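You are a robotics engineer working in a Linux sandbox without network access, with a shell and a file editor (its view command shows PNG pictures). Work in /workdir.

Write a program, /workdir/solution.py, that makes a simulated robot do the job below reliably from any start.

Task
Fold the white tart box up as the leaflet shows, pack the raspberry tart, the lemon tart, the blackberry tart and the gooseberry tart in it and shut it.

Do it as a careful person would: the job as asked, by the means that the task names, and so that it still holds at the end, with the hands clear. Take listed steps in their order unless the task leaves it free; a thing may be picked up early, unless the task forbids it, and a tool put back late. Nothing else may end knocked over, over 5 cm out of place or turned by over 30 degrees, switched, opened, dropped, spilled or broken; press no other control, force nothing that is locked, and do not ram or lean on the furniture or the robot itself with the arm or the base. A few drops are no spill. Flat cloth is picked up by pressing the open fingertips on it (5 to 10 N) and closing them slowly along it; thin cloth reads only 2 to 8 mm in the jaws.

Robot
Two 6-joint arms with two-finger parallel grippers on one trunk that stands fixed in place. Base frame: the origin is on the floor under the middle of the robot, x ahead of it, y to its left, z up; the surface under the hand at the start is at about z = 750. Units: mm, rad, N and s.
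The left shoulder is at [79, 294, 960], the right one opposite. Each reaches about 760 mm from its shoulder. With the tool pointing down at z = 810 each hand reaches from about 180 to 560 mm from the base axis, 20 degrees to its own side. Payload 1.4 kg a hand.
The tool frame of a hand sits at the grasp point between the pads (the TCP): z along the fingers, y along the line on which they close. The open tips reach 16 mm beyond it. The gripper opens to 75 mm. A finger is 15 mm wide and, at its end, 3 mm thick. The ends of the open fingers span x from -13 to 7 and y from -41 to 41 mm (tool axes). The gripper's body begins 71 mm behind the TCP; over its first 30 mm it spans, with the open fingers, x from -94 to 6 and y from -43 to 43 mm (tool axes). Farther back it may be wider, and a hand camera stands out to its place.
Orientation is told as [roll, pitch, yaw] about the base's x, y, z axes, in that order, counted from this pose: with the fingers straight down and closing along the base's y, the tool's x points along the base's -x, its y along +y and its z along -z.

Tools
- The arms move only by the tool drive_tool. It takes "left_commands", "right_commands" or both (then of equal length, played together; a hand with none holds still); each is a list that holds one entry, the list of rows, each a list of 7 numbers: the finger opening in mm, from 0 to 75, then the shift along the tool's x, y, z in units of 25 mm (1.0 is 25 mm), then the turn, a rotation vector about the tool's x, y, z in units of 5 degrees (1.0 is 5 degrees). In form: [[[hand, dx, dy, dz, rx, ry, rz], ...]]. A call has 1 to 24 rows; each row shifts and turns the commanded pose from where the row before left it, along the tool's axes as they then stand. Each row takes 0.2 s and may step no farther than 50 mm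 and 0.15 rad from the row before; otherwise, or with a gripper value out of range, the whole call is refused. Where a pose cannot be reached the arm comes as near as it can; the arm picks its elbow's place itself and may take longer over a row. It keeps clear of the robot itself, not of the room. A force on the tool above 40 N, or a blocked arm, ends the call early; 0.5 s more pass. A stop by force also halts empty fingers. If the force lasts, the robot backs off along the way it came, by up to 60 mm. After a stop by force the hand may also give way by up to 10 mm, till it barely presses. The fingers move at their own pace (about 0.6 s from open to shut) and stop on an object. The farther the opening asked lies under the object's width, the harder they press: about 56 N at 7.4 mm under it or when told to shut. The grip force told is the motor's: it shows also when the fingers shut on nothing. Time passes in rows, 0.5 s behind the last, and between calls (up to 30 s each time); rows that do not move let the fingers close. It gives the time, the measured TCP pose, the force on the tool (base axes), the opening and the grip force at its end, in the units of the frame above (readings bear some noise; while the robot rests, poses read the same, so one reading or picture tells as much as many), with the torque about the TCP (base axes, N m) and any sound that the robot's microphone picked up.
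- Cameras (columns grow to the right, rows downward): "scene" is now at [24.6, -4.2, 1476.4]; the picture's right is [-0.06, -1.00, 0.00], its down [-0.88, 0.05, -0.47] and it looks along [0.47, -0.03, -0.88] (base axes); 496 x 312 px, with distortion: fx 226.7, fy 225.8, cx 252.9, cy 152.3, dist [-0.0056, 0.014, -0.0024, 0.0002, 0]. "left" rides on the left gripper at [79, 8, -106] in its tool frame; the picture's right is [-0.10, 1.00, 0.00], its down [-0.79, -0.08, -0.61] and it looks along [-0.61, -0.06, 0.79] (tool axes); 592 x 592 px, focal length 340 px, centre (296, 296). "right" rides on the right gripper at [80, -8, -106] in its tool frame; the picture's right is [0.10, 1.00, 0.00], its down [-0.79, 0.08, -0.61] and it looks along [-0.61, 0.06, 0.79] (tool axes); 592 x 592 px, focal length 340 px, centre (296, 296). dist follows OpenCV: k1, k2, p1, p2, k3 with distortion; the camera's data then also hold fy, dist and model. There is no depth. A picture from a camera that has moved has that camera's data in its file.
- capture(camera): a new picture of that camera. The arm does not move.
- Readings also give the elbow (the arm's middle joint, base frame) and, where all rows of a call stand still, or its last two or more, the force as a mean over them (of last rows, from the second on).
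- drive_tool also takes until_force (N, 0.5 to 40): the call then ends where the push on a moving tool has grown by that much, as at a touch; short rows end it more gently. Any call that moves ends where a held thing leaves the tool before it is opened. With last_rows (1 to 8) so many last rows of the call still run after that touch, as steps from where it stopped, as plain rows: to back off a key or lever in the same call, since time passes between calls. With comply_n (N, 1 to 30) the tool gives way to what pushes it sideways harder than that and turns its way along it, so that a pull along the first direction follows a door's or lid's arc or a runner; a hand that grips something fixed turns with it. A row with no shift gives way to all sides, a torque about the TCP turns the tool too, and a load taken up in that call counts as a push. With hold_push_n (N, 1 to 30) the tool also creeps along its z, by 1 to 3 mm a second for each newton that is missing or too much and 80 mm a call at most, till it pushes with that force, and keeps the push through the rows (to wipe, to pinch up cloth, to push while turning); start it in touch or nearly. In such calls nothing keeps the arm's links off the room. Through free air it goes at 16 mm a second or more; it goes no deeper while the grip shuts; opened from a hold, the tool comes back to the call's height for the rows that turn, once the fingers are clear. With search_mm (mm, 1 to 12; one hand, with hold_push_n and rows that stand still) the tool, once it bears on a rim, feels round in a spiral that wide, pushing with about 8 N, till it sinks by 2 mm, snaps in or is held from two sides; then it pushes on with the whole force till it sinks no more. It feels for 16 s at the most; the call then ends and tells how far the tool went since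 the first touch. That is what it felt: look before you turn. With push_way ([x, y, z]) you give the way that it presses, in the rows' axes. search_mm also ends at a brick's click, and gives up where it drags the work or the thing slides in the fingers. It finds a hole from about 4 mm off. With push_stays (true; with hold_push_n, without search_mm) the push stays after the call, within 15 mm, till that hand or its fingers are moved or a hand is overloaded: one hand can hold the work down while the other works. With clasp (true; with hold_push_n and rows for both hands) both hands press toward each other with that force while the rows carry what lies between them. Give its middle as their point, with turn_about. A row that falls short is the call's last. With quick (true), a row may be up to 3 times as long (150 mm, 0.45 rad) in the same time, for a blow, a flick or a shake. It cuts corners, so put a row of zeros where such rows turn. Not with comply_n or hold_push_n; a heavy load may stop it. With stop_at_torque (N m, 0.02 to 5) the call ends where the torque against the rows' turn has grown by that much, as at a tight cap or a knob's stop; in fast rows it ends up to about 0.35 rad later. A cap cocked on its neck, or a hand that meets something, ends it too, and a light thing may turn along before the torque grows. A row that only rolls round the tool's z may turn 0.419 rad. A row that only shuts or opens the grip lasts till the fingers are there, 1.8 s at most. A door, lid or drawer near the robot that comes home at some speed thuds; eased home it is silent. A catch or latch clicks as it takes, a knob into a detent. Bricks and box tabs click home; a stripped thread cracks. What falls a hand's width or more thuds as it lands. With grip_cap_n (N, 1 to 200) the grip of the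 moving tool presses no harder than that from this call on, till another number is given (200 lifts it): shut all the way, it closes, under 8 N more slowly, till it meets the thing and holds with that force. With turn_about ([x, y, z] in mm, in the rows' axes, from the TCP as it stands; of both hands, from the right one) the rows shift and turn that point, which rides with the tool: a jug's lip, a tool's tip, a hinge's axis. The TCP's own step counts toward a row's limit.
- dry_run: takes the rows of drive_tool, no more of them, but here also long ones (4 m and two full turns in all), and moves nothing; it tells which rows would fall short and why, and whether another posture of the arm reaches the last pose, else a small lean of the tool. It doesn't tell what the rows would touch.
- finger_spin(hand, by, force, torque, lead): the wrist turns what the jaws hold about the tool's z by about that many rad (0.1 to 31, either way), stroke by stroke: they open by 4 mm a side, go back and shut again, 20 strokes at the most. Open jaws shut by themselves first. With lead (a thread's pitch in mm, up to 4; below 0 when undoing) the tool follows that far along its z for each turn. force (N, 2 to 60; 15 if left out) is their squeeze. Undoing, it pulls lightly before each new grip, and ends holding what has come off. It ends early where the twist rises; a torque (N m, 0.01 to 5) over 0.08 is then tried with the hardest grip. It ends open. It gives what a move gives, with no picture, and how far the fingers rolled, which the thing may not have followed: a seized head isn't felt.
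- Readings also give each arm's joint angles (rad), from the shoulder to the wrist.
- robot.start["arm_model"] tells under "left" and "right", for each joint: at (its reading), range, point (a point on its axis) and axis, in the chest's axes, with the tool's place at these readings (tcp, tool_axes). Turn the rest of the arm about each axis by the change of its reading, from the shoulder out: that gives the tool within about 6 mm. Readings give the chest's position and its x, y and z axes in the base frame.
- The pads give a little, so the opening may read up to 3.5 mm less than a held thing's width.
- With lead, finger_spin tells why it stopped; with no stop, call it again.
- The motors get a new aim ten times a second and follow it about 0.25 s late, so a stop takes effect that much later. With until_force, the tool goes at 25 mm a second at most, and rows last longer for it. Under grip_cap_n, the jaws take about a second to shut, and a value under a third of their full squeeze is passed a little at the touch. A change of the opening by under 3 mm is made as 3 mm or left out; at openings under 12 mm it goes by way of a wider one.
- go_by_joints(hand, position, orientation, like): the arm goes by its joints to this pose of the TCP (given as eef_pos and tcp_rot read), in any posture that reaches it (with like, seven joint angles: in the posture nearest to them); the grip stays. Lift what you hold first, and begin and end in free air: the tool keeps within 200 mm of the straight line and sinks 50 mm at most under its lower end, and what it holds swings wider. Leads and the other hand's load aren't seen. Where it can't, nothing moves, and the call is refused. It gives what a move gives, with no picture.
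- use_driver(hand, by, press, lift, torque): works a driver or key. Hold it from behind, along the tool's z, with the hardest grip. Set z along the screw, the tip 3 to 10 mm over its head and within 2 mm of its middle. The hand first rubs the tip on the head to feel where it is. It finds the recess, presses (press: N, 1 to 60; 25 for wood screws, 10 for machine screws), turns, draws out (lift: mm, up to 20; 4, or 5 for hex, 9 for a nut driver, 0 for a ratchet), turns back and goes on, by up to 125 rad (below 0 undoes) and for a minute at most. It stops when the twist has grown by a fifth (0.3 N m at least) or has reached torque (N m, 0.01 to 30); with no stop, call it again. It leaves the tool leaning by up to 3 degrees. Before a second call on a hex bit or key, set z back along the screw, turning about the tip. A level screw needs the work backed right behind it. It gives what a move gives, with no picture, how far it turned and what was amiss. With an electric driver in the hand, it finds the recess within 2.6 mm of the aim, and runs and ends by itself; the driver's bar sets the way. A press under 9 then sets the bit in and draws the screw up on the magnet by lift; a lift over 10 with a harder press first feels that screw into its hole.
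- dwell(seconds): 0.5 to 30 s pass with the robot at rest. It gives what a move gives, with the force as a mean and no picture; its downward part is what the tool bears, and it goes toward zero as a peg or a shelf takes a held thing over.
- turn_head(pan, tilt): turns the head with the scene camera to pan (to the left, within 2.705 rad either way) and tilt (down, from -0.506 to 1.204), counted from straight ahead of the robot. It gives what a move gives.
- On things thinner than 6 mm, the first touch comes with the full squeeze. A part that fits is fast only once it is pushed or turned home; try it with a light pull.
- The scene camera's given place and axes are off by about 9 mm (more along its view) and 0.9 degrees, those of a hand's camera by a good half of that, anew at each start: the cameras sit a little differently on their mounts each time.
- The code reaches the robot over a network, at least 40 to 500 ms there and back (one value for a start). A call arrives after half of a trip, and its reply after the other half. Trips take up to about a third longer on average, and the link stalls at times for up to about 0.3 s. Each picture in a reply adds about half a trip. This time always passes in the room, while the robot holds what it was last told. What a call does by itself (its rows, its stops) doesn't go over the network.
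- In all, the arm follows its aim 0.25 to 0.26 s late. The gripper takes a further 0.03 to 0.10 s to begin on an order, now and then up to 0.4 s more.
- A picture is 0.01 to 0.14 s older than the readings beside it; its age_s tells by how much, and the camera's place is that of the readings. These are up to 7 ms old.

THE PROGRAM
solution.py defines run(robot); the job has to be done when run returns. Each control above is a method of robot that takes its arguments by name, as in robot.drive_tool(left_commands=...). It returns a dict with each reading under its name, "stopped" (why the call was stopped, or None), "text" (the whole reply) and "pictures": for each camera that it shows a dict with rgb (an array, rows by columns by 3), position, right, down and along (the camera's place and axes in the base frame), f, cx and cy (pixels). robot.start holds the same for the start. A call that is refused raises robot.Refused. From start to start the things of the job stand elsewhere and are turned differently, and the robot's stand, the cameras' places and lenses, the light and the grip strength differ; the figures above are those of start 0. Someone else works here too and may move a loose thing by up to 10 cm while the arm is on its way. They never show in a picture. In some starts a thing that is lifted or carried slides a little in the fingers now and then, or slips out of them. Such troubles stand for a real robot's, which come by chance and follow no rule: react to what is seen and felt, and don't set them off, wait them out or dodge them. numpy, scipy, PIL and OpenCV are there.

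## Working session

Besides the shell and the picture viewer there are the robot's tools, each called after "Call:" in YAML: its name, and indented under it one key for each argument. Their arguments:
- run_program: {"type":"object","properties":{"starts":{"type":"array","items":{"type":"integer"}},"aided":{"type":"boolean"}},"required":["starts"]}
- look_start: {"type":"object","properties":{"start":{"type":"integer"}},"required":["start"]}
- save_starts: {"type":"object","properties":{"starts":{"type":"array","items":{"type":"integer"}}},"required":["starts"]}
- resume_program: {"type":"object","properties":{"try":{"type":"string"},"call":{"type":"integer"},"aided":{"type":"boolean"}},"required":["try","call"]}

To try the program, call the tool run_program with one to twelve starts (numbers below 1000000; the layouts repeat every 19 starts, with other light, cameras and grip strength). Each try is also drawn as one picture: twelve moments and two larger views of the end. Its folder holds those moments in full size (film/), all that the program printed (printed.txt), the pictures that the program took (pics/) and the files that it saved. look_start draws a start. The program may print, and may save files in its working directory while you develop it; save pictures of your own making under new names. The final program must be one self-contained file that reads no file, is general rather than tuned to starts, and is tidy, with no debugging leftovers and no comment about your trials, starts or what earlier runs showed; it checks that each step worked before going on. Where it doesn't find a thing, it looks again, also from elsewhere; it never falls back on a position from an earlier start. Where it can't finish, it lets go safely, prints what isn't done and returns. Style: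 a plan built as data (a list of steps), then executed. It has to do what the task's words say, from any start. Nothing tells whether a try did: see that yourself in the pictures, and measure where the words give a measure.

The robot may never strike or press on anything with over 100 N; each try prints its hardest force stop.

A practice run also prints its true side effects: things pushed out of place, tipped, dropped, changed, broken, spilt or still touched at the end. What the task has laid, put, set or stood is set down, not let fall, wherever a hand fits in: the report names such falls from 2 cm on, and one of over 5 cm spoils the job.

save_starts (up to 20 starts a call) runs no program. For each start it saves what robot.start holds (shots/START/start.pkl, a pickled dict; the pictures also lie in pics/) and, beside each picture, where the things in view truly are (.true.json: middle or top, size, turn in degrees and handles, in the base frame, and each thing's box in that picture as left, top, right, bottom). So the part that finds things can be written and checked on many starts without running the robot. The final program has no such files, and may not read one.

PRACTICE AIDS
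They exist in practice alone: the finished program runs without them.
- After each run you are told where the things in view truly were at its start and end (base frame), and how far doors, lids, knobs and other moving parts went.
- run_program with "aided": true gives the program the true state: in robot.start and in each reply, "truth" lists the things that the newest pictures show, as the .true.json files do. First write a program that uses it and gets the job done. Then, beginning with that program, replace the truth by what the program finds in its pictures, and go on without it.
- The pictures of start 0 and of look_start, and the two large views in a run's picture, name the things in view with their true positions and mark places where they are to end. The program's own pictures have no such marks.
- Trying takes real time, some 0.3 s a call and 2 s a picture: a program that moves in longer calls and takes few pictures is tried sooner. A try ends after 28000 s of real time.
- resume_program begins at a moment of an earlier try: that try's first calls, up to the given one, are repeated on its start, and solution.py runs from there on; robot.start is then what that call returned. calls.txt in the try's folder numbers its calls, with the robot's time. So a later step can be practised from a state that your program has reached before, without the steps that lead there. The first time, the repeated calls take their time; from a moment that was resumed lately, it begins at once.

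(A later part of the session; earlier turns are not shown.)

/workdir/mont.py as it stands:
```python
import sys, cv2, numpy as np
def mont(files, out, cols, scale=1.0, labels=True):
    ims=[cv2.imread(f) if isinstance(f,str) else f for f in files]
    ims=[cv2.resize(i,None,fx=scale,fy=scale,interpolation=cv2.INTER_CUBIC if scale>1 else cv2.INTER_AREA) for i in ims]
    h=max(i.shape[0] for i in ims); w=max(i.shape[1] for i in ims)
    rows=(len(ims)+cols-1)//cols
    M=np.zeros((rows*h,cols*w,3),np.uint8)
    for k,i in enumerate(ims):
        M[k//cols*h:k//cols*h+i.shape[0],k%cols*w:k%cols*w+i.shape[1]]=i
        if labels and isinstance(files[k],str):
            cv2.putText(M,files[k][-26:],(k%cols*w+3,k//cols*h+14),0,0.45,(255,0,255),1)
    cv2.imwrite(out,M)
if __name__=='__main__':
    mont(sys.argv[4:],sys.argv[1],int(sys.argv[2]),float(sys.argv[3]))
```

```bash
cd /workdir; cat src/a_base.py src/b_abox.py src/c_arm.py src/d_rig.py
```

```text
import cv2
import numpy as np
from scipy.linalg import block_diag
from scipy.ndimage import map_coordinates
from scipy.optimize import least_squares
from scipy.spatial.transform import Rotation

HANDS = ("left", "right")
TABLE = 750.0
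CARD = 3.0
DOWN = np.diag([-1.0, 1.0, -1.0])
TIP = np.array([1.0, 0.0, 16.0])
EX, EY, EZ = np.eye(3)


class Trouble(Exception):
    """A step that cannot be finished."""


def turn(vector):
    """The rotation matrix of a rotation vector."""
    x, y, z = vector
    angle = np.sqrt(x * x + y * y + z * z)
    if angle < 1e-9:
        return np.eye(3)
    k = np.array([[0, -z, y], [z, 0, -x], [-y, x, 0]]) / angle
    return np.eye(3) + np.sin(angle) * k + (1 - np.cos(angle)) * k @ k


def about(axis, degrees):
    return turn(np.asarray(axis, float) * np.radians(degrees))


def rotvec(matrix):
    return Rotation.from_matrix(matrix).as_rotvec()


def orthonormal(matrix):
    u, _, vt = np.linalg.svd(matrix)
    return u @ vt


def read_pose(reply, hand):
    rotation = Rotation.from_euler("xyz", reply[hand + "_tcp_rot"]).as_matrix() @ DOWN
    return np.array(reply[hand + "_eef_pos"], float), rotation


class Chain:
    """The kinematics of one arm as its motors read it."""

    JOINTS = [0, 1, 3, 4, 5, 6]
    # The give of each joint in rad per N m: in its motor, which the readings show, and behind it, which they don't.
    GIVE = np.array([1 / 300] * 3 + [1 / 11] * 3)
    HIDDEN_GIVE = np.array([0.0012, 0.0012, 0.0016, 0.0065, 0.0065, 0.0065])
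    # How far friction lets each joint trail its command.
    FRICTION = np.array([0.0005, 0.003, 0.003, 0.008, 0.009, 0.009])

    def __init__(self, start, hand):
        model = start["arm_model"][hand]
        axes, origin = np.array(start["chest axes"]).T, np.array(start["chest position"])
        self.at = np.array(model["at"])[self.JOINTS]
        self.limits = np.array(model["range"])[self.JOINTS]
        self.points = np.array(model["point"])[self.JOINTS] @ axes.T + origin
        self.axes = np.array(model["axis"])[self.JOINTS] @ axes.T
        self.axes /= np.linalg.norm(self.axes, axis=1)[:, None]
        self.tcp = axes @ np.array(model["tcp"]) + origin
        self.tool = orthonormal(axes @ np.array(model["tool_axes"]).T)

    def forward(self, q):
        """TCP position and rotation, and each joint's point and axis."""
        rotation, shift = np.eye(3), np.zeros(3)
        points, axes = np.empty((6, 3)), np.empty((6, 3))
        for i in range(6):
            points[i], axes[i] = rotation @ self.points[i] + shift, rotation @ self.axes[i]
            rotation = rotation @ turn(self.axes[i] * (q[i] - self.at[i]))
            shift = points[i] - rotation @ self.points[i]
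        return rotation @ self.tcp + shift, rotation @ self.tool, points, axes

    def inverse(self, position, rotation, q):
        """The joint angles near q for a TCP pose, or None."""
        q = np.array(q, float)
        for _ in range(25):
            p, r, points, axes = self.forward(q)
            miss = np.r_[(position - p) / 200, rotvec(rotation @ r.T)]
            if np.abs(miss).max() < 2e-4:
                return q
            jac = np.r_[np.cross(axes, p - points).T / 200, axes.T]
            step = np.linalg.solve(jac.T @ jac + 1e-4 * np.eye(6), jac.T @ miss)
            q += step * min(1.0, 0.5 / np.abs(step).max())
            q[2] = max(q[2], 0.3)
        return None

    def room(self, q):
        """How far the joints are from their nearest stop, or from the stretched elbow."""
        return min((q - self.limits[:, 0]).min(), (self.limits[:, 1] - q).min(), q[2] - 0.4)

    def effort(self, q, push):
        """The joints' torques with which the finger tips push with this force."""
        position, rotation, points, axes = self.forward(q)
        return np.cross(axes, position + rotation @ TIP - points) @ push / 1000

    def weight(self, q):
        """The torque of the links' weight on each joint."""
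        _, rotation, points, axes = self.forward(q)
        centres = [(points[1] + points[2]) / 2, (points[2] + points[3]) / 2, points[4], points[5] + rotation[:, 2] * 45]
        torque = np.zeros(6)
        for centre, mass, last in zip(centres, (1.5, 1.0, 0.8, 0.75), (2, 3, 4, 6)):
            arm = centre - points[:last]
            torque[:last] += mass * 9.81e-3 * (arm[:, 0] * axes[:last, 1] - arm[:, 1] * axes[:last, 0])
        return torque
# The box frame has its origin on the table under the middle of the base, X across the box and away
# from the robot, Y toward the double front wall, Z up. All measures are those of the flat blank.
def oblong(x0, x1, y0, y1):
    return [(x0, y0), (x1, y0), (x1, y1), (x0, y1)]


def mirrored(polygon, side):
    return [(side * x, y) for x, y in polygon]


FRONT_EAR = [(89.5, 88), (134, 88), (134, 127), (124, 147.2), (89.5, 147.2)]
BACK_EAR = [(89.5, -88), (134, -88), (134, -124), (124, -144.6), (89.5, -144.6)]
WING = [(81.5, -147), (90, -148.7), (97, -153), (110, -168), (123, -192), (123, -291), (83, -308), (81.5, -308)]
SLOTS = [oblong(x, x + 36, 82.5, 86.7) for x in (-65, 29)]
# Each panel: the panel that it hangs on, a point of its crease, the way out from the crease, its convex pieces.
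PANELS = {
    "base": (None, None, None, [oblong(-86.5, 86.5, -91.7, 91.6)]),
    "front wall": ("base", (0, 91.6), (0, 1), [oblong(-86.5, 86.5, 91.6, 140.5)]),
    "wall top": ("front wall", (0, 140.5), (0, 1), [oblong(-84, 84, 140.5, 147.3)]),
    "inner wall": ("wall top", (0, 147.3), (0, 1), [[(-84, 147.3), (84, 147.3), (81.3, 193.6), (-81.3, 193.6)],
                                                    oblong(-62, -32.5, 193.6, 196.4), oblong(32.5, 62, 193.6, 196.4)]),
    "back wall": ("base", (0, -91.7), (0, -1), [oblong(-86.5, 86.5, -140.8, -91.7)]),
    "lid": ("back wall", (0, -140.8), (0, -1), [oblong(-81.5, 81.5, -314, -140.8)]),
    "flap": ("lid", (0, -314), (0, -1), [[(-76, -314), (76, -314), (66, -355), (-66, -355)]]),
}
for name, side in (("far", 1), ("near", -1)):
    PANELS[f"{name} side"] = ("base", (86.5 * side, 0), (side, 0), [mirrored(oblong(86.5, 135.6, -88, 88), side)])
    PANELS[f"{name} front ear"] = (f"{name} side", (110 * side, 88), (0, 1), [mirrored(FRONT_EAR, side)])
    PANELS[f"{name} back ear"] = (f"{name} side", (110 * side, -88), (0, -1), [mirrored(BACK_EAR, side)])
    PANELS[f"{name} wing"] = ("lid", (81.5 * side, -240), (side, 0), [mirrored(WING, side)])


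def edge_samples(polygon, step=4.0):
    """Points along a convex polygon in the middle of the card, and their normals out of it."""
    corners = np.c_[polygon, np.full(len(polygon), CARD / 2)]
    samples = []
    for a, b in zip(corners, np.roll(corners, -1, 0)):
        length = np.linalg.norm(b - a)
        if length >= 8:
            normal = np.cross(b - a, EZ) / length
            normal *= np.sign(normal @ (a - corners.mean(0)))
            samples += [(a + (b - a) * s / length, normal) for s in np.linspace(2, length - 2, max(2, int(length / step)))]
    return np.array(samples)


SAMPLES = {name: np.concatenate([edge_samples(piece) for piece in panel[3]]) for name, panel in PANELS.items()}


class Shape:
    """The card with its creases at given angles in degrees."""

    def __init__(self, angles):
        self.angles = {name: angles.get(name, 0.0) for name in PANELS}
        self.places = {"base": (np.eye(3), np.zeros(3))}
        for name, (parent, point, out, _) in PANELS.items():
            if parent:
                rotation, shift = self.places[parent]
                fold, hinge = about(np.cross(np.r_[out, 0], EZ), self.angles[name]), np.r_[point, CARD / 2]
                self.places[name] = rotation @ fold, rotation @ (hinge - fold @ hinge) + shift

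    def but(self, changes):
        return Shape({**self.angles, **changes})

    def point(self, name, flat):
        """Where a point of the flat blank has got to."""
        rotation, shift = self.places[name]
        return np.asarray(flat, float) @ rotation.T + shift

    def faces(self):
        """The corners of each piece's two faces."""
        for name, panel in PANELS.items():
            for piece in panel[3]:
                yield [self.point(name, np.c_[piece, np.full(len(piece), z)]) for z in (0.0, CARD)]

    def edges(self):
        """For all edge samples: the point, the way out of the panel and the panel's normal."""
        parts = [(self.point(name, samples[:, 0]), samples[:, 1] @ self.places[name][0].T,
                  np.tile(self.places[name][0][:, 2], (len(samples), 1))) for name, samples in SAMPLES.items()]
        return [np.concatenate(part) for part in zip(*parts)]
def hand_balls(width):
    """The hand as balls (x, y, z, radius) in the tool frame."""
    finger = [(1, 1, 12, 4), (-3, 2, 0, 7), (-1, 4, -16, 7), (-16, 4, -14, 8), (-2, 6, -34, 9), (-22, 7, -32, 10),
              (-38, 7, -36, 9), (-3, 10, -54, 10), (-28, 10, -54, 12), (-56, 10, -54, 11), (-84, 10, -60, 11)]
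    balls = [(x, side * (y + width / 2), z, r) for x, y, z, r in finger for side in (-1, 1)]
    balls += [(x, y, -80, 17) for x in (-10, -44, -78) for y in (-28, 0, 28)]
    balls += [(-44, 0, z, 31) for z in (-112, -140, -168)] + [(79, 0, -112, 21), (45, 0, -120, 9), (15, 0, -122, 9)]
    return np.array(balls, float)


def gap_between(a, b):
    """The least distance between two sets of balls."""
    return (np.linalg.norm(a[:, None, :3] - b[None, :, :3], axis=2) - a[:, None, 3] - b[None, :, 3]).min()


class Arm:
    """One arm: its command, and the errors between what its motors read and where it truly is."""

    # Joint offsets, sag of three joints per N m, turn and shift of the camera on its mount.
    PRIOR = np.r_[np.zeros(6), 0.0012, 0.0016, 0.0065, np.zeros(6)]
    SPREAD = np.r_[np.full(6, 0.035), 0.0007, 0.0007, 0.002, np.full(3, 0.007), np.full(3, 4.0)]
    TIP_CORNER = np.array([5.9, 1.7, 15.7])

    def __init__(self, start, hand):
        self.hand, self.chain = hand, Chain(start, hand)
        self.errors = self.PRIOR.copy()
        self.command = read_pose(start, hand)
        self.q, self.lead = self.joints(start), np.zeros(6)
        view = View(start["pictures"][hand])
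        position, rotation = self.command
        self.mount = rotation.T @ (view.position - position), rotation.T @ view.rotation
        self.sightings, self.touches, self.tips = [], [], None

    def joints(self, reply):
        q = np.array(reply[self.hand + "_joint angles"])[Chain.JOINTS]
        exact = self.chain.inverse(*read_pose(reply, self.hand), q)
        return q if exact is None else exact

    def bend(self, weight, errors):
        return errors[:6] + np.r_[0, errors[6:9], 0, 0] * weight

    def true_pose(self, q, errors=None, weight=None):
        errors = self.errors if errors is None else errors
        weight = self.chain.weight(q) if weight is None else weight
        return self.chain.forward(q + self.bend(weight, errors))[:2]

    def camera_on(self, pose, errors=None):
        errors = self.errors if errors is None else errors
        return pose[0] + pose[1] @ (self.mount[0] + errors[12:]), pose[1] @ self.mount[1] @ turn(errors[9:12])

    def solve(self, position, rotation, q):
        """The motor angles that truly put the TCP at this pose, or None."""
        bend = self.bend(self.chain.weight(q), self.errors)
        true = self.chain.inverse(position, rotation, q + bend)
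        return None if true is None else true - self.bend(self.chain.weight(true - bend), self.errors)

    def balls(self, q, width):
        """The hand, wrist and forearm as balls in the base frame."""
        position, rotation, points, _ = self.chain.forward(q + self.errors[:6])
        balls = hand_balls(width)
        balls[:, :3] = balls[:, :3] @ rotation.T + position
        links = [np.r_[points[2] + (points[3] - points[2]) * share, 42] for share in np.linspace(0, 1, 7)]
        return np.vstack([balls, np.r_[points[4], 42], np.r_[(points[3] + points[4]) / 2, 40]] + links)

    def body_gap(self, q, width):
        """How far the hand and wrist are from the robot's platform and from the arms' feet."""
        x, y, z, radius = self.balls(q, width)[:-7].T
        platform = np.hypot(np.maximum(x - 146, 0), np.maximum(z - 835, 0))
        foot = np.hypot(np.maximum(np.hypot(x - 60, np.abs(y) - 300) - 40, 0), np.maximum(z - 990, 0))
        return (np.minimum(platform, foot) - radius).min()

    def misfits(self, errors, box):
        """Everything that was seen and felt against the model, in standard deviations."""
        parts = [(errors - self.PRIOR) / self.SPREAD]
        for q, weight, position, rotation, whiten in self.sightings:
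            p, r = self.camera_on(self.true_pose(q, errors, weight), errors)
            parts.append(whiten @ np.r_[rotvec(box.rotation.T @ r @ rotation.T), box.local(p) - position])
        for q, weight, corner, z in self.touches:
            p, r = self.true_pose(q, errors, weight)
            parts.append([((p + r @ corner)[2] - z) / 0.7])
        if self.tips is not None:
            view, pixels, width = self.tips
            corners = np.array([self.TIP_CORNER * [1, side, 1] + [0, side * width / 2, 0] for side in (-1, 1)])
            parts.append((view.project(corners, self.camera_on((np.zeros(3), np.eye(3)), errors)) - pixels).ravel() / 1.0)
        return np.concatenate(parts)

    def add_sighting(self, q, fit):
        covariance = fit.covariance + np.diag([0.003 ** 2] * 3 + [0.8 ** 2] * 3)
        self.sightings.append((q, self.chain.weight(q), *fit.pose, np.linalg.inv(np.linalg.cholesky(covariance))))


def calibrate(arms, box, guess):
    """Fits both arms' errors and the blank's place to all sightings; gives the blank's frame."""
    spread = np.array([10.0, 10.0, 0.03])

    def misfits(x):
        frame = Frame(*x[30:])
        return np.concatenate([arm.misfits(x[15 * i:15 * i + 15], frame) for i, arm in enumerate(arms)]
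                              + [(x[30:] - guess.values) / spread])

    x = np.concatenate([arm.errors for arm in arms] + [box.values])
    x = least_squares(misfits, x, x_scale=np.r_[Arm.SPREAD, Arm.SPREAD, spread], loss="soft_l1", f_scale=2.0, max_nfev=12).x
    for i, arm in enumerate(arms):
        arm.errors = x[15 * i:15 * i + 15]
    return Frame(*x[30:])
def attitude(yaw, lean=0.0, tilt=0.0):
    """A hand's rotation in the box frame, in degrees.

    At yaw 0 the fingers close along Y and the camera is on the -X side. Lean swings the finger tips away
    from the camera's side; tilt swings them toward the tool's +y.
    """
    return about(EZ, yaw) @ about(EY, -lean) @ about(EX, tilt) @ DOWN


class Pose:
    """The middle of the finger tips, the hand's rotation, its opening and the force that it pushes with."""

    def __init__(self, tip, rotation, width=0.0, push=(0, 0, 0)):
        self.tip, self.rotation, self.width, self.push = np.array(tip, float), rotation, float(width), np.array(push, float)

    def but(self, tip=None, rotation=None, width=None, push=None, shift=(0, 0, 0)):
        return Pose((self.tip if tip is None else np.array(tip, float)) + shift, self.rotation if rotation is None else rotation,
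                    self.width if width is None else width, self.push if push is None else push)

    def toward(self, other, share):
        return Pose(self.tip + (other.tip - self.tip) * share, self.rotation @ turn(rotvec(self.rotation.T @ other.rotation) * share),
                    self.width + (other.width - self.width) * share, self.push + (other.push - self.push) * share)


class Rig:
    """Moves the finger tips to true poses in the box frame."""

    def __init__(self, robot):
        self.robot, self.reply = robot, robot.start
        self.arms = {hand: Arm(robot.start, hand) for hand in HANDS}
        self.box = Frame(400, 0, 0)
        self.trim = {hand: np.zeros(3) for hand in HANDS}
        self.goals = {hand: Pose(EZ, DOWN) for hand in HANDS}
        self.goals = {hand: self.where(hand) for hand in HANDS}

    def set_box(self, box):
        """Takes a new estimate of the box's frame; the hands stay where they are."""
        change = box.rotation.T @ self.box.rotation
        for hand, goal in self.goals.items():
            self.goals[hand] = Pose(box.local(self.box.world(goal.tip)), change @ goal.rotation, goal.width, change @ goal.push)
            self.trim[hand] = change @ self.trim[hand]
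        self.box = box

    def joints(self, hand):
        """The joints' angles, less what the hand's push has bent them by."""
        arm = self.arms[hand]
        q = arm.joints(self.reply)
        return q - arm.chain.effort(q, self.box.rotation @ self.goals[hand].push) * Chain.HIDDEN_GIVE

    def where(self, hand):
        """The pose that the hand has got to."""
        arm = self.arms[hand]
        position, rotation = arm.true_pose(self.joints(hand))
        return Pose(self.box.local(position + rotation @ TIP), self.box.rotation.T @ rotation, self.reply[hand + "_width"])

    def force(self, hand):
        return np.array(self.reply[hand + "_contact_force"]) @ self.box.rotation

    def joints_for(self, hand, pose, q, trim=np.zeros(3)):
        rotation = self.box.rotation @ pose.rotation
        return self.arms[hand].solve(self.box.world(pose.tip + trim) - rotation @ TIP, rotation, q)

    def fill(self, start, poses, speed, spin):
        """The poses with so many more between them that no row is longer than speed (mm) or spin (degrees)."""
        rows = []
        for pose in poses:
            length = max((np.linalg.norm(pose.tip - start.tip) + np.linalg.norm(pose.push - start.push)) / speed,
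                         np.degrees(np.linalg.norm(rotvec(start.rotation.T @ pose.rotation))) / spin,
                         np.linalg.norm(pose.push - start.push) / 4)
            count = max(1, int(np.ceil(length - 1e-3)))
            rows += [start.toward(pose, (i + 1) / count) for i in range(count)]
            start = pose
        return rows

    def rows_for(self, hand, poses):
        """The rows of drive_tool for these poses, and the arm's state after each."""
        arm = self.arms[hand]
        (position, rotation), q, lead, rows, angles = arm.command, arm.q, arm.lead, [], []
        for pose in poses:
            before, q = q, self.joints_for(hand, pose, q, self.trim[hand])
            if q is not None:
                lead = np.clip(lead + 2 * (q - before), -Chain.FRICTION, Chain.FRICTION)
                command = q + lead + arm.chain.effort(q, self.box.rotation @ pose.push) * (Chain.GIVE + Chain.HIDDEN_GIVE)
            if q is None or arm.chain.room(command) < 0.035:
                raise Trouble(f"the {hand} hand cannot reach {np.round(pose.tip)} of the box")
            p, r = arm.chain.forward(command)[:2]
            row = np.r_[np.clip(pose.width, 0, 75), rotation.T @ (p - position) / 25, rotvec(rotation.T @ r) / np.radians(5)]
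            rows.append([float(value) for value in row])
            angles.append((q, lead, (p, r)))
            position, rotation = p, r
        return rows, angles

    def move(self, paths, speed=35.0, spin=6.5, rest=0, **options):
        """Takes each hand through its list of poses; says whether no stop came in between."""
        poses = {hand: self.fill(self.goals[hand], path, speed, spin) for hand, path in paths.items()}
        count = max(map(len, poses.values())) + rest
        poses = {hand: path + path[-1:] * (count - len(path)) for hand, path in poses.items()}
        planned = {hand: self.rows_for(hand, path) for hand, path in poses.items()}
        for first in range(0, count, 24):
            last = min(first + 24, count)
            commands = {hand + "_commands": [rows[first:last]] for hand, (rows, _) in planned.items()}
            self.reply = self.robot.drive_tool(**commands, **options)
            short = [hand for hand in paths if f"{hand} hand out of reach" in self.reply["text"]]
            for hand, (rows, angles) in planned.items():
                arm = self.arms[hand]
                (arm.q, arm.lead, arm.command), self.goals[hand] = angles[last - 1], poses[hand][last - 1]
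                if self.reply["stopped"] or hand in short:
                    self.take_over(hand)
            self.after(list(paths))
            if short:
                raise Trouble(f"the {short[0]} arm is in the robot's own way")
            if self.reply["stopped"]:
                return False
        return True

    def take_over(self, hand):
        """Goes on from where the hand is, after a call that was cut short."""
        arm = self.arms[hand]
        arm.q, arm.command = arm.joints(self.reply), read_pose(self.reply, hand)
        arm.lead, self.trim[hand] = np.zeros(6), np.zeros(3)
        self.goals[hand] = self.goals[hand].but(push=np.zeros(3))
        self.goals[hand] = self.where(hand).but(width=self.goals[hand].width)

    def after(self, hands):
        pass

    def go(self, hand, *path, **options):
        return self.move({hand: list(path)}, **options)

    def settle(self, hand, within=1.0, rounds=3, axes=(1, 1, 1)):
        """Shifts the command until the tips rest at their goal despite the joints' friction."""
        for _ in range(rounds):
            miss = (self.goals[hand].tip - self.where(hand).tip) * axes
            if np.linalg.norm(miss) < within:
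                return
            self.trim[hand] = np.clip(self.trim[hand] + 0.7 * miss, -12, 12)
            self.go(hand, self.goals[hand])

    def look(self, camera):
        """A new picture; a hand's camera is put where the calibration has it."""
        view = View(self.robot.capture(camera=camera)["pictures"][camera])
        if camera in HANDS:
            arm = self.arms[camera]
            view.position, view.rotation = arm.camera_on(arm.true_pose(self.joints(camera)))
        return view
```

```bash
cd /workdir; cat src/b_vision.py src/dev.py; cat mkx.py lg q.py t5.py fake.py
```

```text
class View:
    """A picture and the pose of its camera."""

    def __init__(self, picture):
        self.rgb = np.ascontiguousarray(picture["rgb"])
        self.focal = np.array([picture["f"], picture.get("fy", picture["f"])])
        self.centre = np.array([picture["cx"], picture["cy"]])
        self.dist = np.array(picture.get("dist", np.zeros(5)), float)
        self.position = np.array(picture["position"], float)
        self.rotation = orthonormal(np.array([picture["right"], picture["down"], picture["along"]]).T)
        self.size = np.array(self.rgb.shape[1::-1])

    def project(self, points, pose=None):
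        position, rotation = pose or (self.position, self.rotation)
        local = (points - position) @ rotation
        depth = np.maximum(local[..., 2], 1e-3)
        x, y = local[..., 0] / depth, local[..., 1] / depth
        if self.dist.any():
            k1, k2, p1, p2, k3 = self.dist
            r2 = np.minimum(x * x + y * y, 3.0)
            k = 1 + r2 * (k1 + r2 * (k2 + r2 * k3))
            x, y = x * k + 2 * p1 * x * y + p2 * (r2 + 2 * x * x), y * k + p1 * (r2 + 2 * y * y) + 2 * p2 * x * y
        return np.stack([x, y], -1) * self.focal + self.centre

    def rays(self, pixels):
        xy = (np.asarray(pixels, float) - self.centre) / self.focal
        if self.dist.any():
            xy = cv2.undistortPoints(xy.reshape(-1, 1, 2), np.eye(3), self.dist).reshape(xy.shape)
        return np.concatenate([xy, np.ones(xy.shape[:-1] + (1,))], -1) @ self.rotation.T

    def on_level(self, pixels, z):
        rays = self.rays(pixels)
        return self.position + rays * ((z - self.position[2]) / rays[..., 2])[..., None]

    def inside(self, pixels, border=4):
        return ((pixels > border) & (pixels < self.size - 1 - border)).all(-1)

    def whiteness(self, blur=0.8):
        """High on the card, low on the wood."""
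        return np.log(cv2.GaussianBlur(self.rgb[..., 2].astype(np.float32), (0, 0), blur) + 20)

    def dark(self):
        """Where the black parts of the robot are."""
        value = self.rgb.max(2)
        mask = (value < 0.5 * np.percentile(value, 75)).astype(np.uint8)
        return cv2.dilate(cv2.morphologyEx(mask, cv2.MORPH_OPEN, np.ones((7, 7))), np.ones((9, 9))) > 0


class Frame:
    """Where the box lies on the table."""

    def __init__(self, x, y, yaw):
        self.values = np.array([x, y, yaw], float)
        self.origin, self.rotation = np.array([x, y, TABLE]), turn([0, 0, yaw])

    def world(self, points):
        return np.asarray(points, float) @ self.rotation.T + self.origin

    def local(self, points):
        return (np.asarray(points, float) - self.origin) @ self.rotation


def in_front(view, pose, polygon):
    """The part of a polygon that lies before the camera."""
    depth = (polygon - pose[0]) @ pose[1][:, 2] - 15
    kept = []
    for i in range(len(polygon)):
        if depth[i - 1] * depth[i] < 0:
            kept.append(polygon[i] + (polygon[i - 1] - polygon[i]) * depth[i] / (depth[i] - depth[i - 1]))
        if depth[i] >= 0:
            kept.append(polygon[i])
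    return kept


def silhouette(view, pose, shape):
    """The pixels that the card covers."""
    mask = np.zeros(view.size[::-1], np.uint8)
    for faces in shape.faces():
        corners = in_front(view, pose, faces[0]) + in_front(view, pose, faces[1])
        if len(corners) > 2:
            pixels = np.round(view.project(np.array(corners), pose) * 4).astype(np.int32)
            cv2.fillConvexPoly(mask, cv2.convexHull(pixels), 1, shift=2)
    return mask > 0


class Outline:
    """Those edge samples of a shape that a camera sees against the background."""

    def __init__(self, view, pose, shape, hidden):
        points, out, normals = shape.edges()
        along = np.cross(out, normals)
        pixels = view.project(points, pose)
        tangent = view.project(points + along, pose) - pixels
        length = np.linalg.norm(tangent, axis=1) + 1e-9
        across = np.c_[-tangent[:, 1], tangent[:, 0]] / length[:, None]
        across *= np.sign(((view.project(points + out, pose) - pixels) * across).sum(1))[:, None]
        face = np.sign(((view.project(points + normals, pose) - pixels) * across).sum(1)) * CARD / 2
        points = points + normals * face[:, None]
        pixels, covered = view.project(points, pose), silhouette(view, pose, shape)
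        seen = view.inside(pixels, 8) & ((points - pose[0]) @ pose[1][:, 2] > 30)
        for mask, offset in ((hidden, 0), (covered, 2.5), (covered, 5)):
            columns, rows = np.round(pixels[seen] + across[seen] * offset).astype(int).T
            seen[seen] = ~mask[rows, columns]
        self.seen, self.face = seen, face[seen, None]
        self.points, self.pixels, self.across = points[seen], pixels[seen], across[seen]
        self.weight = np.minimum(length[seen], 1.0)

    def on(self, shape):
        """The same samples with the creases at other angles."""
        points, _, normals = shape.edges()
        return points[self.seen] + normals[self.seen] * self.face


def nearest_steps(white, pixels, across, reach):
    """The strongest step from card to wood within reach of each pixel, and a weight for it."""
    offsets = np.arange(-reach - 1, reach + 1.01, 0.25)
    line = pixels[:, None] + across[:, None] * offsets[None, :, None]
    profile = map_coordinates(white, [line[..., 1], line[..., 0]], order=1, mode="nearest")
    steps = profile[:, :-8] - profile[:, 8:]
    best, height = steps.argmax(1), steps.max(1)
    weight = np.clip(height / 0.12, 0, 1) * (height > 0.035) * (best > 0) * (best < steps.shape[1] - 1)
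    return pixels + across * offsets[4:-4][best][:, None], weight


class Fit:
    """A camera's pose in the box frame and the card's shape, fitted to the card's edges in a picture."""

    def __init__(self, view, pose, shape, spread):
        self.view, self.pose, self.shape = view, pose, shape
        self.white, self.hidden = view.whiteness(), view.dark()
        self.guess, self.prior = pose, np.diag(np.array(spread, float) ** -2)
        self.share, self.count, self.covariance = 0.0, 0.0, None

    def outline(self):
        return Outline(self.view, self.pose, self.shape, self.hidden)

    def search(self, positions, rotations, blur):
        """How well the outline lies on edges from each of these camera poses."""
        outline = self.outline()
        some = slice(None, None, len(outline.points) // 150 + 1)
        smooth = cv2.GaussianBlur(self.white, (0, 0), blur)
        slope = np.stack([cv2.Sobel(smooth, cv2.CV_32F, 1, 0), cv2.Sobel(smooth, cv2.CV_32F, 0, 1)], -1) * blur / 8
        slope[self.hidden] = slope[[0, -1]] = slope[:, [0, -1]] = 0
        pixels = self.view.project(outline.points[some], (positions[:, None], rotations))
        pixels = np.clip(pixels + 0.5, 0, self.view.size - 1).astype(int)
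        rise = -(slope[pixels[..., 1], pixels[..., 0]] * outline.across[some]).sum(-1)
        return np.clip(rise, -0.036, 0.036) @ outline.weight[some]

    def refine(self, reaches, free=()):
        """Draws the outline onto the edges within ever smaller reaches; free names the creases that may turn."""
        first = self.shape
        for reach in reaches:
            outline = self.outline()
            if outline.weight.sum() < 12:
                self.share = 0.0
                return
            found, weight = nearest_steps(self.white, outline.pixels, outline.across, reach)
            turned = [outline.on(self.shape.but({name: self.shape.angles[name] + 1})) - outline.points for name in free]
            change = np.zeros(len(free))
            for _ in range(3):
                position, rotation = self.pose
                points = outline.points + sum(way * degrees for way, degrees in zip(turned, change))
                local, normal = (points - position) @ rotation, outline.across
                miss = ((self.view.project(points, self.pose) - found) * normal).sum(1)
                pull = np.c_[normal, -(normal * local[:, :2]).sum(1) / local[:, 2]] * self.view.focal[0] / local[:, 2:] @ rotation.T
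                jac = np.column_stack([np.cross(pull, points - position), -pull] + [(pull * way).sum(1) for way in turned])
                trust = weight * outline.weight / (1 + (4 * miss / reach) ** 2)
                prior = block_diag(self.prior, np.eye(len(free)) / 3.0 ** 2)
                away = np.r_[rotvec(rotation @ self.guess[1].T), position - self.guess[0],
                             np.array([self.shape.angles[name] - first.angles[name] for name in free]) + change]
                information = jac.T @ (jac * trust[:, None]) / 4 + prior
                step = -np.linalg.solve(information, jac.T @ (trust * miss) / 4 + prior @ away)
                self.pose, change = (position + step[3:6], turn(step[:3]) @ rotation), change + step[6:]
            self.shape = self.shape.but({name: self.shape.angles[name] + degrees for name, degrees in zip(free, change)})
        self.count = outline.weight @ ((np.abs(miss) < 1.3) & (weight > 0))
        self.share = self.count / max(outline.weight.sum(), 30)
        self.covariance = np.linalg.inv(information)[:6, :6]

    def best_of(self, positions, rotations, blur, free=()):
        """Tries the most promising of these camera poses and keeps the one that fits best."""
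        score, shape, tried = self.search(positions, rotations, blur), self.shape, []
        points = self.outline().points[::10]
        if len(points) < 2:
            return self
        pixels = self.view.project(points, (positions[:, None], rotations))
        for _ in range(4):
            best = score.argmax()
            score[np.median(np.linalg.norm(pixels - pixels[best], axis=2), axis=1) < 4 * blur] = -np.inf
            self.pose, self.shape = (positions[best], rotations[best]), shape
            self.refine([4 * blur, 3 * blur, 2 * blur, 1.5 * blur, 3, 2.5, 2.5], free)
            tried.append((self.share, self.count, self.pose, self.shape, self.covariance))
            if self.share > 0.8:
                break
        self.share, self.count, self.pose, self.shape, self.covariance = max(tried, key=lambda entry: entry[0])
        return self


def lattice(*spans):
    """All combinations of values from -reach to reach, for pairs of reach and step."""
    axes = [np.arange(-round(reach / step), round(reach / step) + 1) * step for reach, step in spans]
    return np.stack(np.meshgrid(*axes), -1).reshape(-1, len(spans))


def fit_camera(view, box, span):
    """Fits a hand's camera to the flat blank when the hand may point elsewhere by span (rad)."""
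    position, rotation = box.local(view.position), box.rotation.T @ view.rotation
    turns = Rotation.from_rotvec(lattice((span, 0.012), (span, 0.012), (0.05, 0.025))).as_matrix()
    fit = Fit(view, (position, rotation), Shape({}), [0.05] * 3 + [8.0] * 3)
    return fit.best_of(np.tile(position, (len(turns), 1)), rotation @ turns, 3.0)


def fit_box(view, box, shape, reach, swing, free=()):
    """Fits the card when it may have slid by reach (mm) and turned by swing (degrees)."""
    position, rotation = box.local(view.position), box.rotation.T @ view.rotation
    fit = Fit(view, (position, rotation), shape, [0.015, 0.015, 1.0, 100.0, 100.0, 2.0])
    points = fit.outline().points
    if len(points) < 12:
        return fit
    distance = np.linalg.norm(points - position, axis=1)
    pivot = np.average(points, 0, distance ** -2) * [1, 1, 0]
    step = max(reach / 11, np.percentile(distance, 25) * 5 / view.focal[0])
    moves = lattice((reach, step), (reach, step), (np.radians(swing), step / 150))
    turns = Rotation.from_rotvec(moves[:, 2:] * EZ).as_matrix()
    blur = 0.55 * step * view.focal[0] / np.percentile(distance, 25)
    return fit.best_of(turns @ (position - pivot) + pivot + moves * [1, 1, 0], turns @ rotation, blur, free)


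def find_finger_tips(pictures):
    """The pixels of the two open finger tips, from pictures with changing backgrounds."""
    value = np.median([cv2.GaussianBlur(p.max(2).astype(np.float32), (0, 0), 0.6) for p in pictures], 0)
    tips = []
    for left in (140, 330):
        window = cv2.resize(value[210:330, left:left + 120], None, fx=4, fy=4, interpolation=cv2.INTER_LINEAR)
        level = (np.percentile(window, 4) + np.percentile(window, 70)) / 2
        _, labels = cv2.connectedComponents((window < level).astype(np.uint8))
        lowest = labels[-1][labels[-1] > 0]
        if not len(lowest):
            return None
        rows, columns = np.nonzero(labels == np.bincount(lowest).argmax())
        if rows.min() < 8:
            return None
        tips.append([left + (columns[rows <= rows.min() + 10].mean() - 1.5) / 4, 210 + (rows.min() - 2) / 4])
    return np.array(tips)
import pickle
BOTH = REC = True
np.set_printoptions(linewidth=200, suppress=True, precision=1)
SHORT = {'right side': 'NS', 'left side': 'FS', 'right front ear': 'NFe', 'left front ear': 'FFe', 'right back ear': 'NBe', 'left back ear': 'FBe',
         'front wall': 'FW', 'wall top': 'WT', 'inner wall': 'IW', 'back wall': 'BW', 'lid': 'LID', 'right lid wing': 'NW', 'left lid wing': 'FWg', 'lid flap': 'FL'}
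def say(*a):
    with open('log.txt', 'a') as f: print(*a, file=f)
def tbox(r):
    t = [t for t in r.get('truth', []) if t['name'] == 'white tart box']
    return t[0] if t else None
def angles(r):
    return {SHORT[t['name'][15:]]: t['now'] for t in r.get('truth', []) if 'now' in t and t['name'][15:] in SHORT}
class Spy:
    def __init__(s, robot): s.r = robot; s.n = 0; s.start = robot.start; s.Refused = robot.Refused; s.last = robot.start
    def __getattr__(s, k):
        f = getattr(s.r, k)
        def g(*a, **kw):
            s.n += 1; s.last = f(*a, **kw); return s.last
        return g
def dev_after(self, hands):
    r = self.reply; b = tbox(r)
    if REC:
      with open('rec.pkl', 'ab') as f: pickle.dump(dict(n=self.robot.n, hands=hands, r={k: v for k, v in r.items() if k != 'pictures'}, q={h: a.q for h, a in self.arms.items()}, m={h: a.joints(r) for h, a in self.arms.items()}), f)
    o = f"#{self.robot.n}"
    for h in HANDS:
        g, w = self.goals[h], self.where(h)
        if h not in hands and (w.tip[2] > 60 or not BOTH): continue
        o += f" {h[0]} g{g.tip.round(0).astype(int).tolist()} e{(w.tip-g.tip).round(1).tolist()} w{w.width:.0f} F{self.force(h).round(0).astype(int).tolist()} r{np.degrees(rotvec(w.rotation@g.rotation.T)).round(0).astype(int).tolist()} M{(np.array(r[h+'_ft_torque'])@self.box.rotation*100).round().astype(int).tolist()} G{r[h+'_gripper_force']:.0f}".replace(', ', ',')
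    if b: o += f" B{int(b['centre'][0])},{int(b['centre'][1])},{int(b['centre'][2])},{int((b['yaw']) % 360 - 180)}" + (f" tilt{b['tilt']}" if b['tilt'] else '')
    o += ' ' + ' '.join(f"{k}{v:.0f}" for k, v in sorted(angles(r).items()) if abs(v) >= 1)
    snd = [l for l in r['text'].split('\n') if not l.startswith(('stops so far', 't:', 'left_', 'right_', 'chest', 'head pan', 'left joints allow', 'right joints allow', 'stopped'))]
    say(o, r['stopped'] or '', *snd); checkpoint(self, 'at', quiet=True)
Rig.after = dev_after
def dev_calibrate(rig, n=6):
    b = tbox(rig.robot.start); guess = Frame(b['centre'][0], b['centre'][1], np.radians(b['yaw'] - 180)); rig.set_box(guess)
    park = {h: Pose(rig.box.local([230, 400 * s, 930]), rig.box.rotation.T @ attitude(0), 75) for h, s in (('left', 1), ('right', -1))}
    rig.park = park
    rig.move({h: [park[h]] for h in HANDS}); rig.look('scene')
    rng = np.random.default_rng(1)
    for h in HANDS[::-1]:
        arm = rig.arms[h]; pics = []
        while len(pics) < n:
            T = np.array([rng.uniform(-60, 60), rng.uniform(-150, 60) if h == 'right' else rng.uniform(0, 120), 0])
            W = rig.box.world(T) - arm.chain.points[0]; az = np.degrees(np.arctan2(W[1], W[0]) - rig.box.values[2])
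            R = attitude(az, rng.uniform(0, 25)) @ DOWN @ attitude(np.linspace(-80, 80, n)[len(pics)], rng.uniform(-10, 15), rng.uniform(-20, 20))
            tip = T - R @ np.array([-0.3, 0, 0.95]) * rng.uniform(190, 300) - R @ np.array([79, 0, -122])
            if tip[2] < 40 or tip[0] > 90: continue
            try: qs = rig.rows_for(h, rig.fill(rig.goals[h], [Pose(tip, R, 75), park[h]], 35, 7))[1]
            except Trouble: continue
            if min(arm.body_gap(q, 75) for q, *_ in qs) < 45: continue
            rig.go(h, Pose(tip, R, 75)); v = rig.look(h); pics.append(v.rgb)
            f = fit_camera(v, rig.box, 0.12)
            if f.share > 0.7: arm.add_sighting(arm.joints(rig.reply), f)
        arm.tips = v, find_finger_tips(pics), rig.reply[h + '_width']
        rig.go(h, park[h])
    rig.set_box(calibrate(list(rig.arms.values()), rig.box, guess))
    for h in HANDS: rig.goals[h] = rig.where(h)
    checkpoint(rig, 'cal')
import base64, io
RESUME = None
class _P(pickle.Pickler):
    def persistent_id(s, o): return 'spy' if isinstance(o, Spy) else None
    def reducer_override(s, o):
        if isinstance(o, type) and o.__name__ in globals() and globals()[o.__name__] is o and o.__module__ == __name__:
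            return eval, (f"__import__('builtins').DEVG['{o.__name__}']",)
        return NotImplemented
import builtins; builtins.DEVG = globals()
def checkpoint(rig, name, extra=None, quiet=False):
    reply = rig.reply; rig.reply = {k: v for k, v in reply.items() if k != 'pictures'}
    for a in rig.arms.values():
        if a.tips is not None: a.tips[0].rgb = None
    f = io.BytesIO(); _P(f).dump((rig, rig.robot.n, extra)); rig.reply = reply
    open(f'ck_{name}_{rig.robot.n}.pkl', 'wb').write(f.getvalue())
    if not quiet: say('== checkpoint', name, rig.robot.n)
def restore(robot):
    spy = Spy(robot)
    class U(pickle.Unpickler):
        def persistent_load(s, pid): return spy
    rig, spy.n, extra = U(io.BytesIO(base64.b64decode(RESUME))).load()
    if not hasattr(rig, 'goals'):
        rig.trim = {h: np.zeros(3) for h in HANDS}; rig.goals = {h: Pose(EZ, DOWN) for h in HANDS}; rig.goals = {h: rig.where(h) for h in HANDS}; rig.park = {h: Pose(*p, 75) for h, p in rig.park.items()}
    for a in rig.arms.values():
        if not hasattr(a, 'lead'): a.lead = np.zeros(6)
    return rig, extra
def from_truth(rig):
    b = tbox(rig.reply) or tbox(rig.robot.last)
    if not b: return
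    rig.set_box(Frame(b['centre'][0], b['centre'][1], np.radians(b['yaw'] % 360 - 180)))

MINE={'NS':'near side','FS':'far side','NFe':'near front ear','FFe':'far front ear','NBe':'near back ear','FBe':'far back ear','FW':'front wall','WT':'wall top','IW':'inner wall','BW':'back wall','LID':'lid','NW':'near wing','FWg':'far wing','FL':'flap'}
def draw_fit(f):
    im=f.view.rgb[...,::-1].copy(); o=f.outline(); found,w=nearest_steps(f.white,o.pixels,o.across,2.5); miss=np.abs(((found-o.pixels)*o.across).sum(1))
    for p,ok in zip(o.pixels,(miss<1.3)&(w>0)): cv2.circle(im,tuple((p*4).astype(int)),5,(0,160,0) if ok else (0,0,255),-1,cv2.LINE_AA,2)
    cv2.putText(im,'%.2f %d'%(f.share,f.count),(5,20),0,.7,(255,0,255),2); return im
"""mkx.py [run-glob checkpoint]: builds solution.py from src + dev + exp.py"""
import sys,glob,base64
s='\n\n'.join(open(f).read() for f in sorted(glob.glob('src/[a-z]_*.py'))+['src/dev.py','exp.py'])
if len(sys.argv)>2:
    f=sorted(glob.glob(f'runs/{sys.argv[1]}*/ck_'+(f'at_{sys.argv[2]}.pkl' if sys.argv[2].isdigit() else f'{sys.argv[2]}_*.pkl')))[-1]; print(f)
    s+=f"\nRESUME={base64.b64encode(open(f,'rb').read())!r}\n"
open('solution.py','w').write(s); compile(s,'s','exec')
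#!/bin/bash
d=$(ls -d /workdir/runs/${2}* | tail -1); echo $d; tail -n ${1:-60} $d/log.txt | grep -vE "${V:-^$}" | sed -E "${S:-s/ M\[[^ ]*//; s/ r\[[^ ]*//; s/ G[0-9]+//; s/ tip\[[^v]*//; s/ tilt\[.*\]//; s/\.[0-9]([],])/\1/g}" | cut -c1-${W:-150}; tail -1 $d/printed.txt 2>/dev/null | cut -c1-200
import runpy,os,sys,numpy as np
G=runpy.run_path('/workdir/solution.py'); G=G['run'].__globals__; globals().update(G)
class R0: start={}; Refused=Exception
rig,_=restore(R0()); h='right'; G['say']=lambda *a:None
exec(open('q.py').read())
import itertools
for x,y in itertools.product((340,380,420),(-270,-220,-170,-120)):
  o=[]
  for th in (-25,-10,5,20):
    rig.box=Frame(x,y,np.radians(th)); bst=(-99,)
    for hy,hl in ((20,40),(-40,30)):
        f=[f for f in (0,1) if hold_pose(-1,hy,hl,f).rotation[2,0]<0][0]
        rig.arms['left'].q=np.array([0.5,.6,1.5,.9,1.57,0]); mr,qr=margin(rig,'right',[hold_pose(-1,hy,hl,f)])
        if qr is None: continue
        for lean in (0,15,30,42):
            m=min(mr,margin(rig,'left',over_path(36,lean),qr)[0])
            if m>bst[0]: bst=(round(m),hy,lean)
    o.append(bst)
  print(x,y,o)
"""kinematic stand-in: checks reach and arm-arm clearance of a resumed experiment"""
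import runpy,sys,os,numpy as np,pickle,traceback
G=runpy.run_path('solution.py'); g=G['run'].__globals__
os.makedirs('/tmp/fk',exist_ok=True); os.chdir('/tmp/fk'); open('log.txt','w')
class Fake:
    class Refused(Exception): pass
    start={}
    def rep(s):
        r={'text':'','stopped':None,'t':0}
        for h,a in s.rig.arms.items():
            p,R=a.chain.forward(a.q)[:2]
            r[h+'_eef_pos']=p; r[h+'_tcp_rot']=g['Rotation'].from_matrix(R@g['DOWN']).as_euler('xyz'); r[h+'_joint angles']=np.insert(a.q,2,0)
            r[h+'_width']=s.rig.goals[h].width; r[h+'_contact_force']=[0,0,0]; r[h+'_gripper_force']=0; r[h+'_ft_torque']=[0,0,0]
        return r
    def __getattr__(s,k): return lambda **kw: s.rep()
F=Fake(); old=g['restore']
def restore(robot):
    rig,e=old(robot); F.rig=rig; return rig,e
import collections; g['angles']=lambda r:collections.defaultdict(lambda:30.); g['restore']=restore; g['checkpoint']=lambda *a,**k:None
Rig=g['Rig']; rows_for=Rig.rows_for; pend={}
def rf(self,hand,poses):
    o=rows_for(self,hand,poses); pend[hand]=o; return o
Rig.rows_for=rf
def after(self,hands):
    self.reply=F.rep(); n=len(pend[hands[0]][0]); worst=1e9; low=1e9
    for i in range(n):
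        B=[a.balls(pend[h][1][i][0],pend[h][0][i][0]) if h in hands else a.balls(a.q,self.goals[h].width) for h,a in self.arms.items()]
        worst=min(worst,g['gap_between'](*B)); low=min([low]+[(b[4:,2]-b[4:,3]).min()-750 for b,h in zip(B,self.arms) if not self.goals[h].push.any()])
    body=min(self.arms[h].body_gap(x[0],40) for h in hands for x in pend[h][1])
    if worst<30 or low<-1 or body<30: print('call',self.robot.n,hands,'gap',round(worst),'low',round(low),'body',round(body))
if 'drag' in g:
    od=g['drag']
    def nd(rig,h,x,y,th,*a,**k): od(rig,h,x,y,th,*a,**k); rig.set_box(g['Frame'](x,y,np.radians(th)))
    g['drag']=nd
Rig.after=after; Rig.look=lambda s,c: s.robot.capture(camera=c)
try: G['run'](F); print('fake ok')
except Exception as e: print('FAKE FAIL',repr(e),[f'{f.name}:{f.line[:80]}' for f in traceback.extract_tb(e.__traceback__)[1:-2]][-3:])
```

```bash
cd /workdir; ls runs | tail -5; ls runs/052_start14 | grep -v ck_ | grep -v see_; ls runs/052_start14/film; cat last.py; tail -3 runs/052_start14/log.txt
```

```text
049_start14
050_start14
051_start14
052_start14
053_start14
calls.txt
film
film.png
log.txt
pics
printed.txt
rec.pkl
solution.py
00_37s.png
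01_61s.png
02_79s.png
03_108s.png
04_132s.png
05_160s.png
06_194s.png
07_234s.png
08_283s.png
09_353s.png
10_416s.png
11_484s.png
import sys,glob,os
from mont import mont
d=sorted(glob.glob('runs/*'))[-1] if len(sys.argv)<4 else sorted(glob.glob('runs/'+sys.argv[3]))[-1]
fs=sorted(glob.glob(d+'/pics/*.png'))[-int(sys.argv[1]):]
mont(fs,'v/a.png',min(4,len(fs)),float(sys.argv[2]))
#198 r g[-84,20,24] e[10.5,-4.4,-3.2] w2 F[-3,2,9] r[-2,-2,0] M[-88,-46,-28] G53 B400,-277,752,5 FBe82 FFe82 FS85 FW35 NBe82 NFe88 NS92 WT1 
#199 r g[-89,20,104] e[5.2,0.2,-1.4] w40 F[0,2,-2] r[0,-1,0] M[-4,0,1] G0 B389,-274,752,7 FBe82 FFe82 FS85 FW35 NBe82 NFe82 NS87 WT1 
  sight 0.63 61 tip[-89.5, 30.6, 100.4] vs truth[-10.0, 15.4, -2.2] yaw-0.9 tilt[-0.7, -0.5]
```

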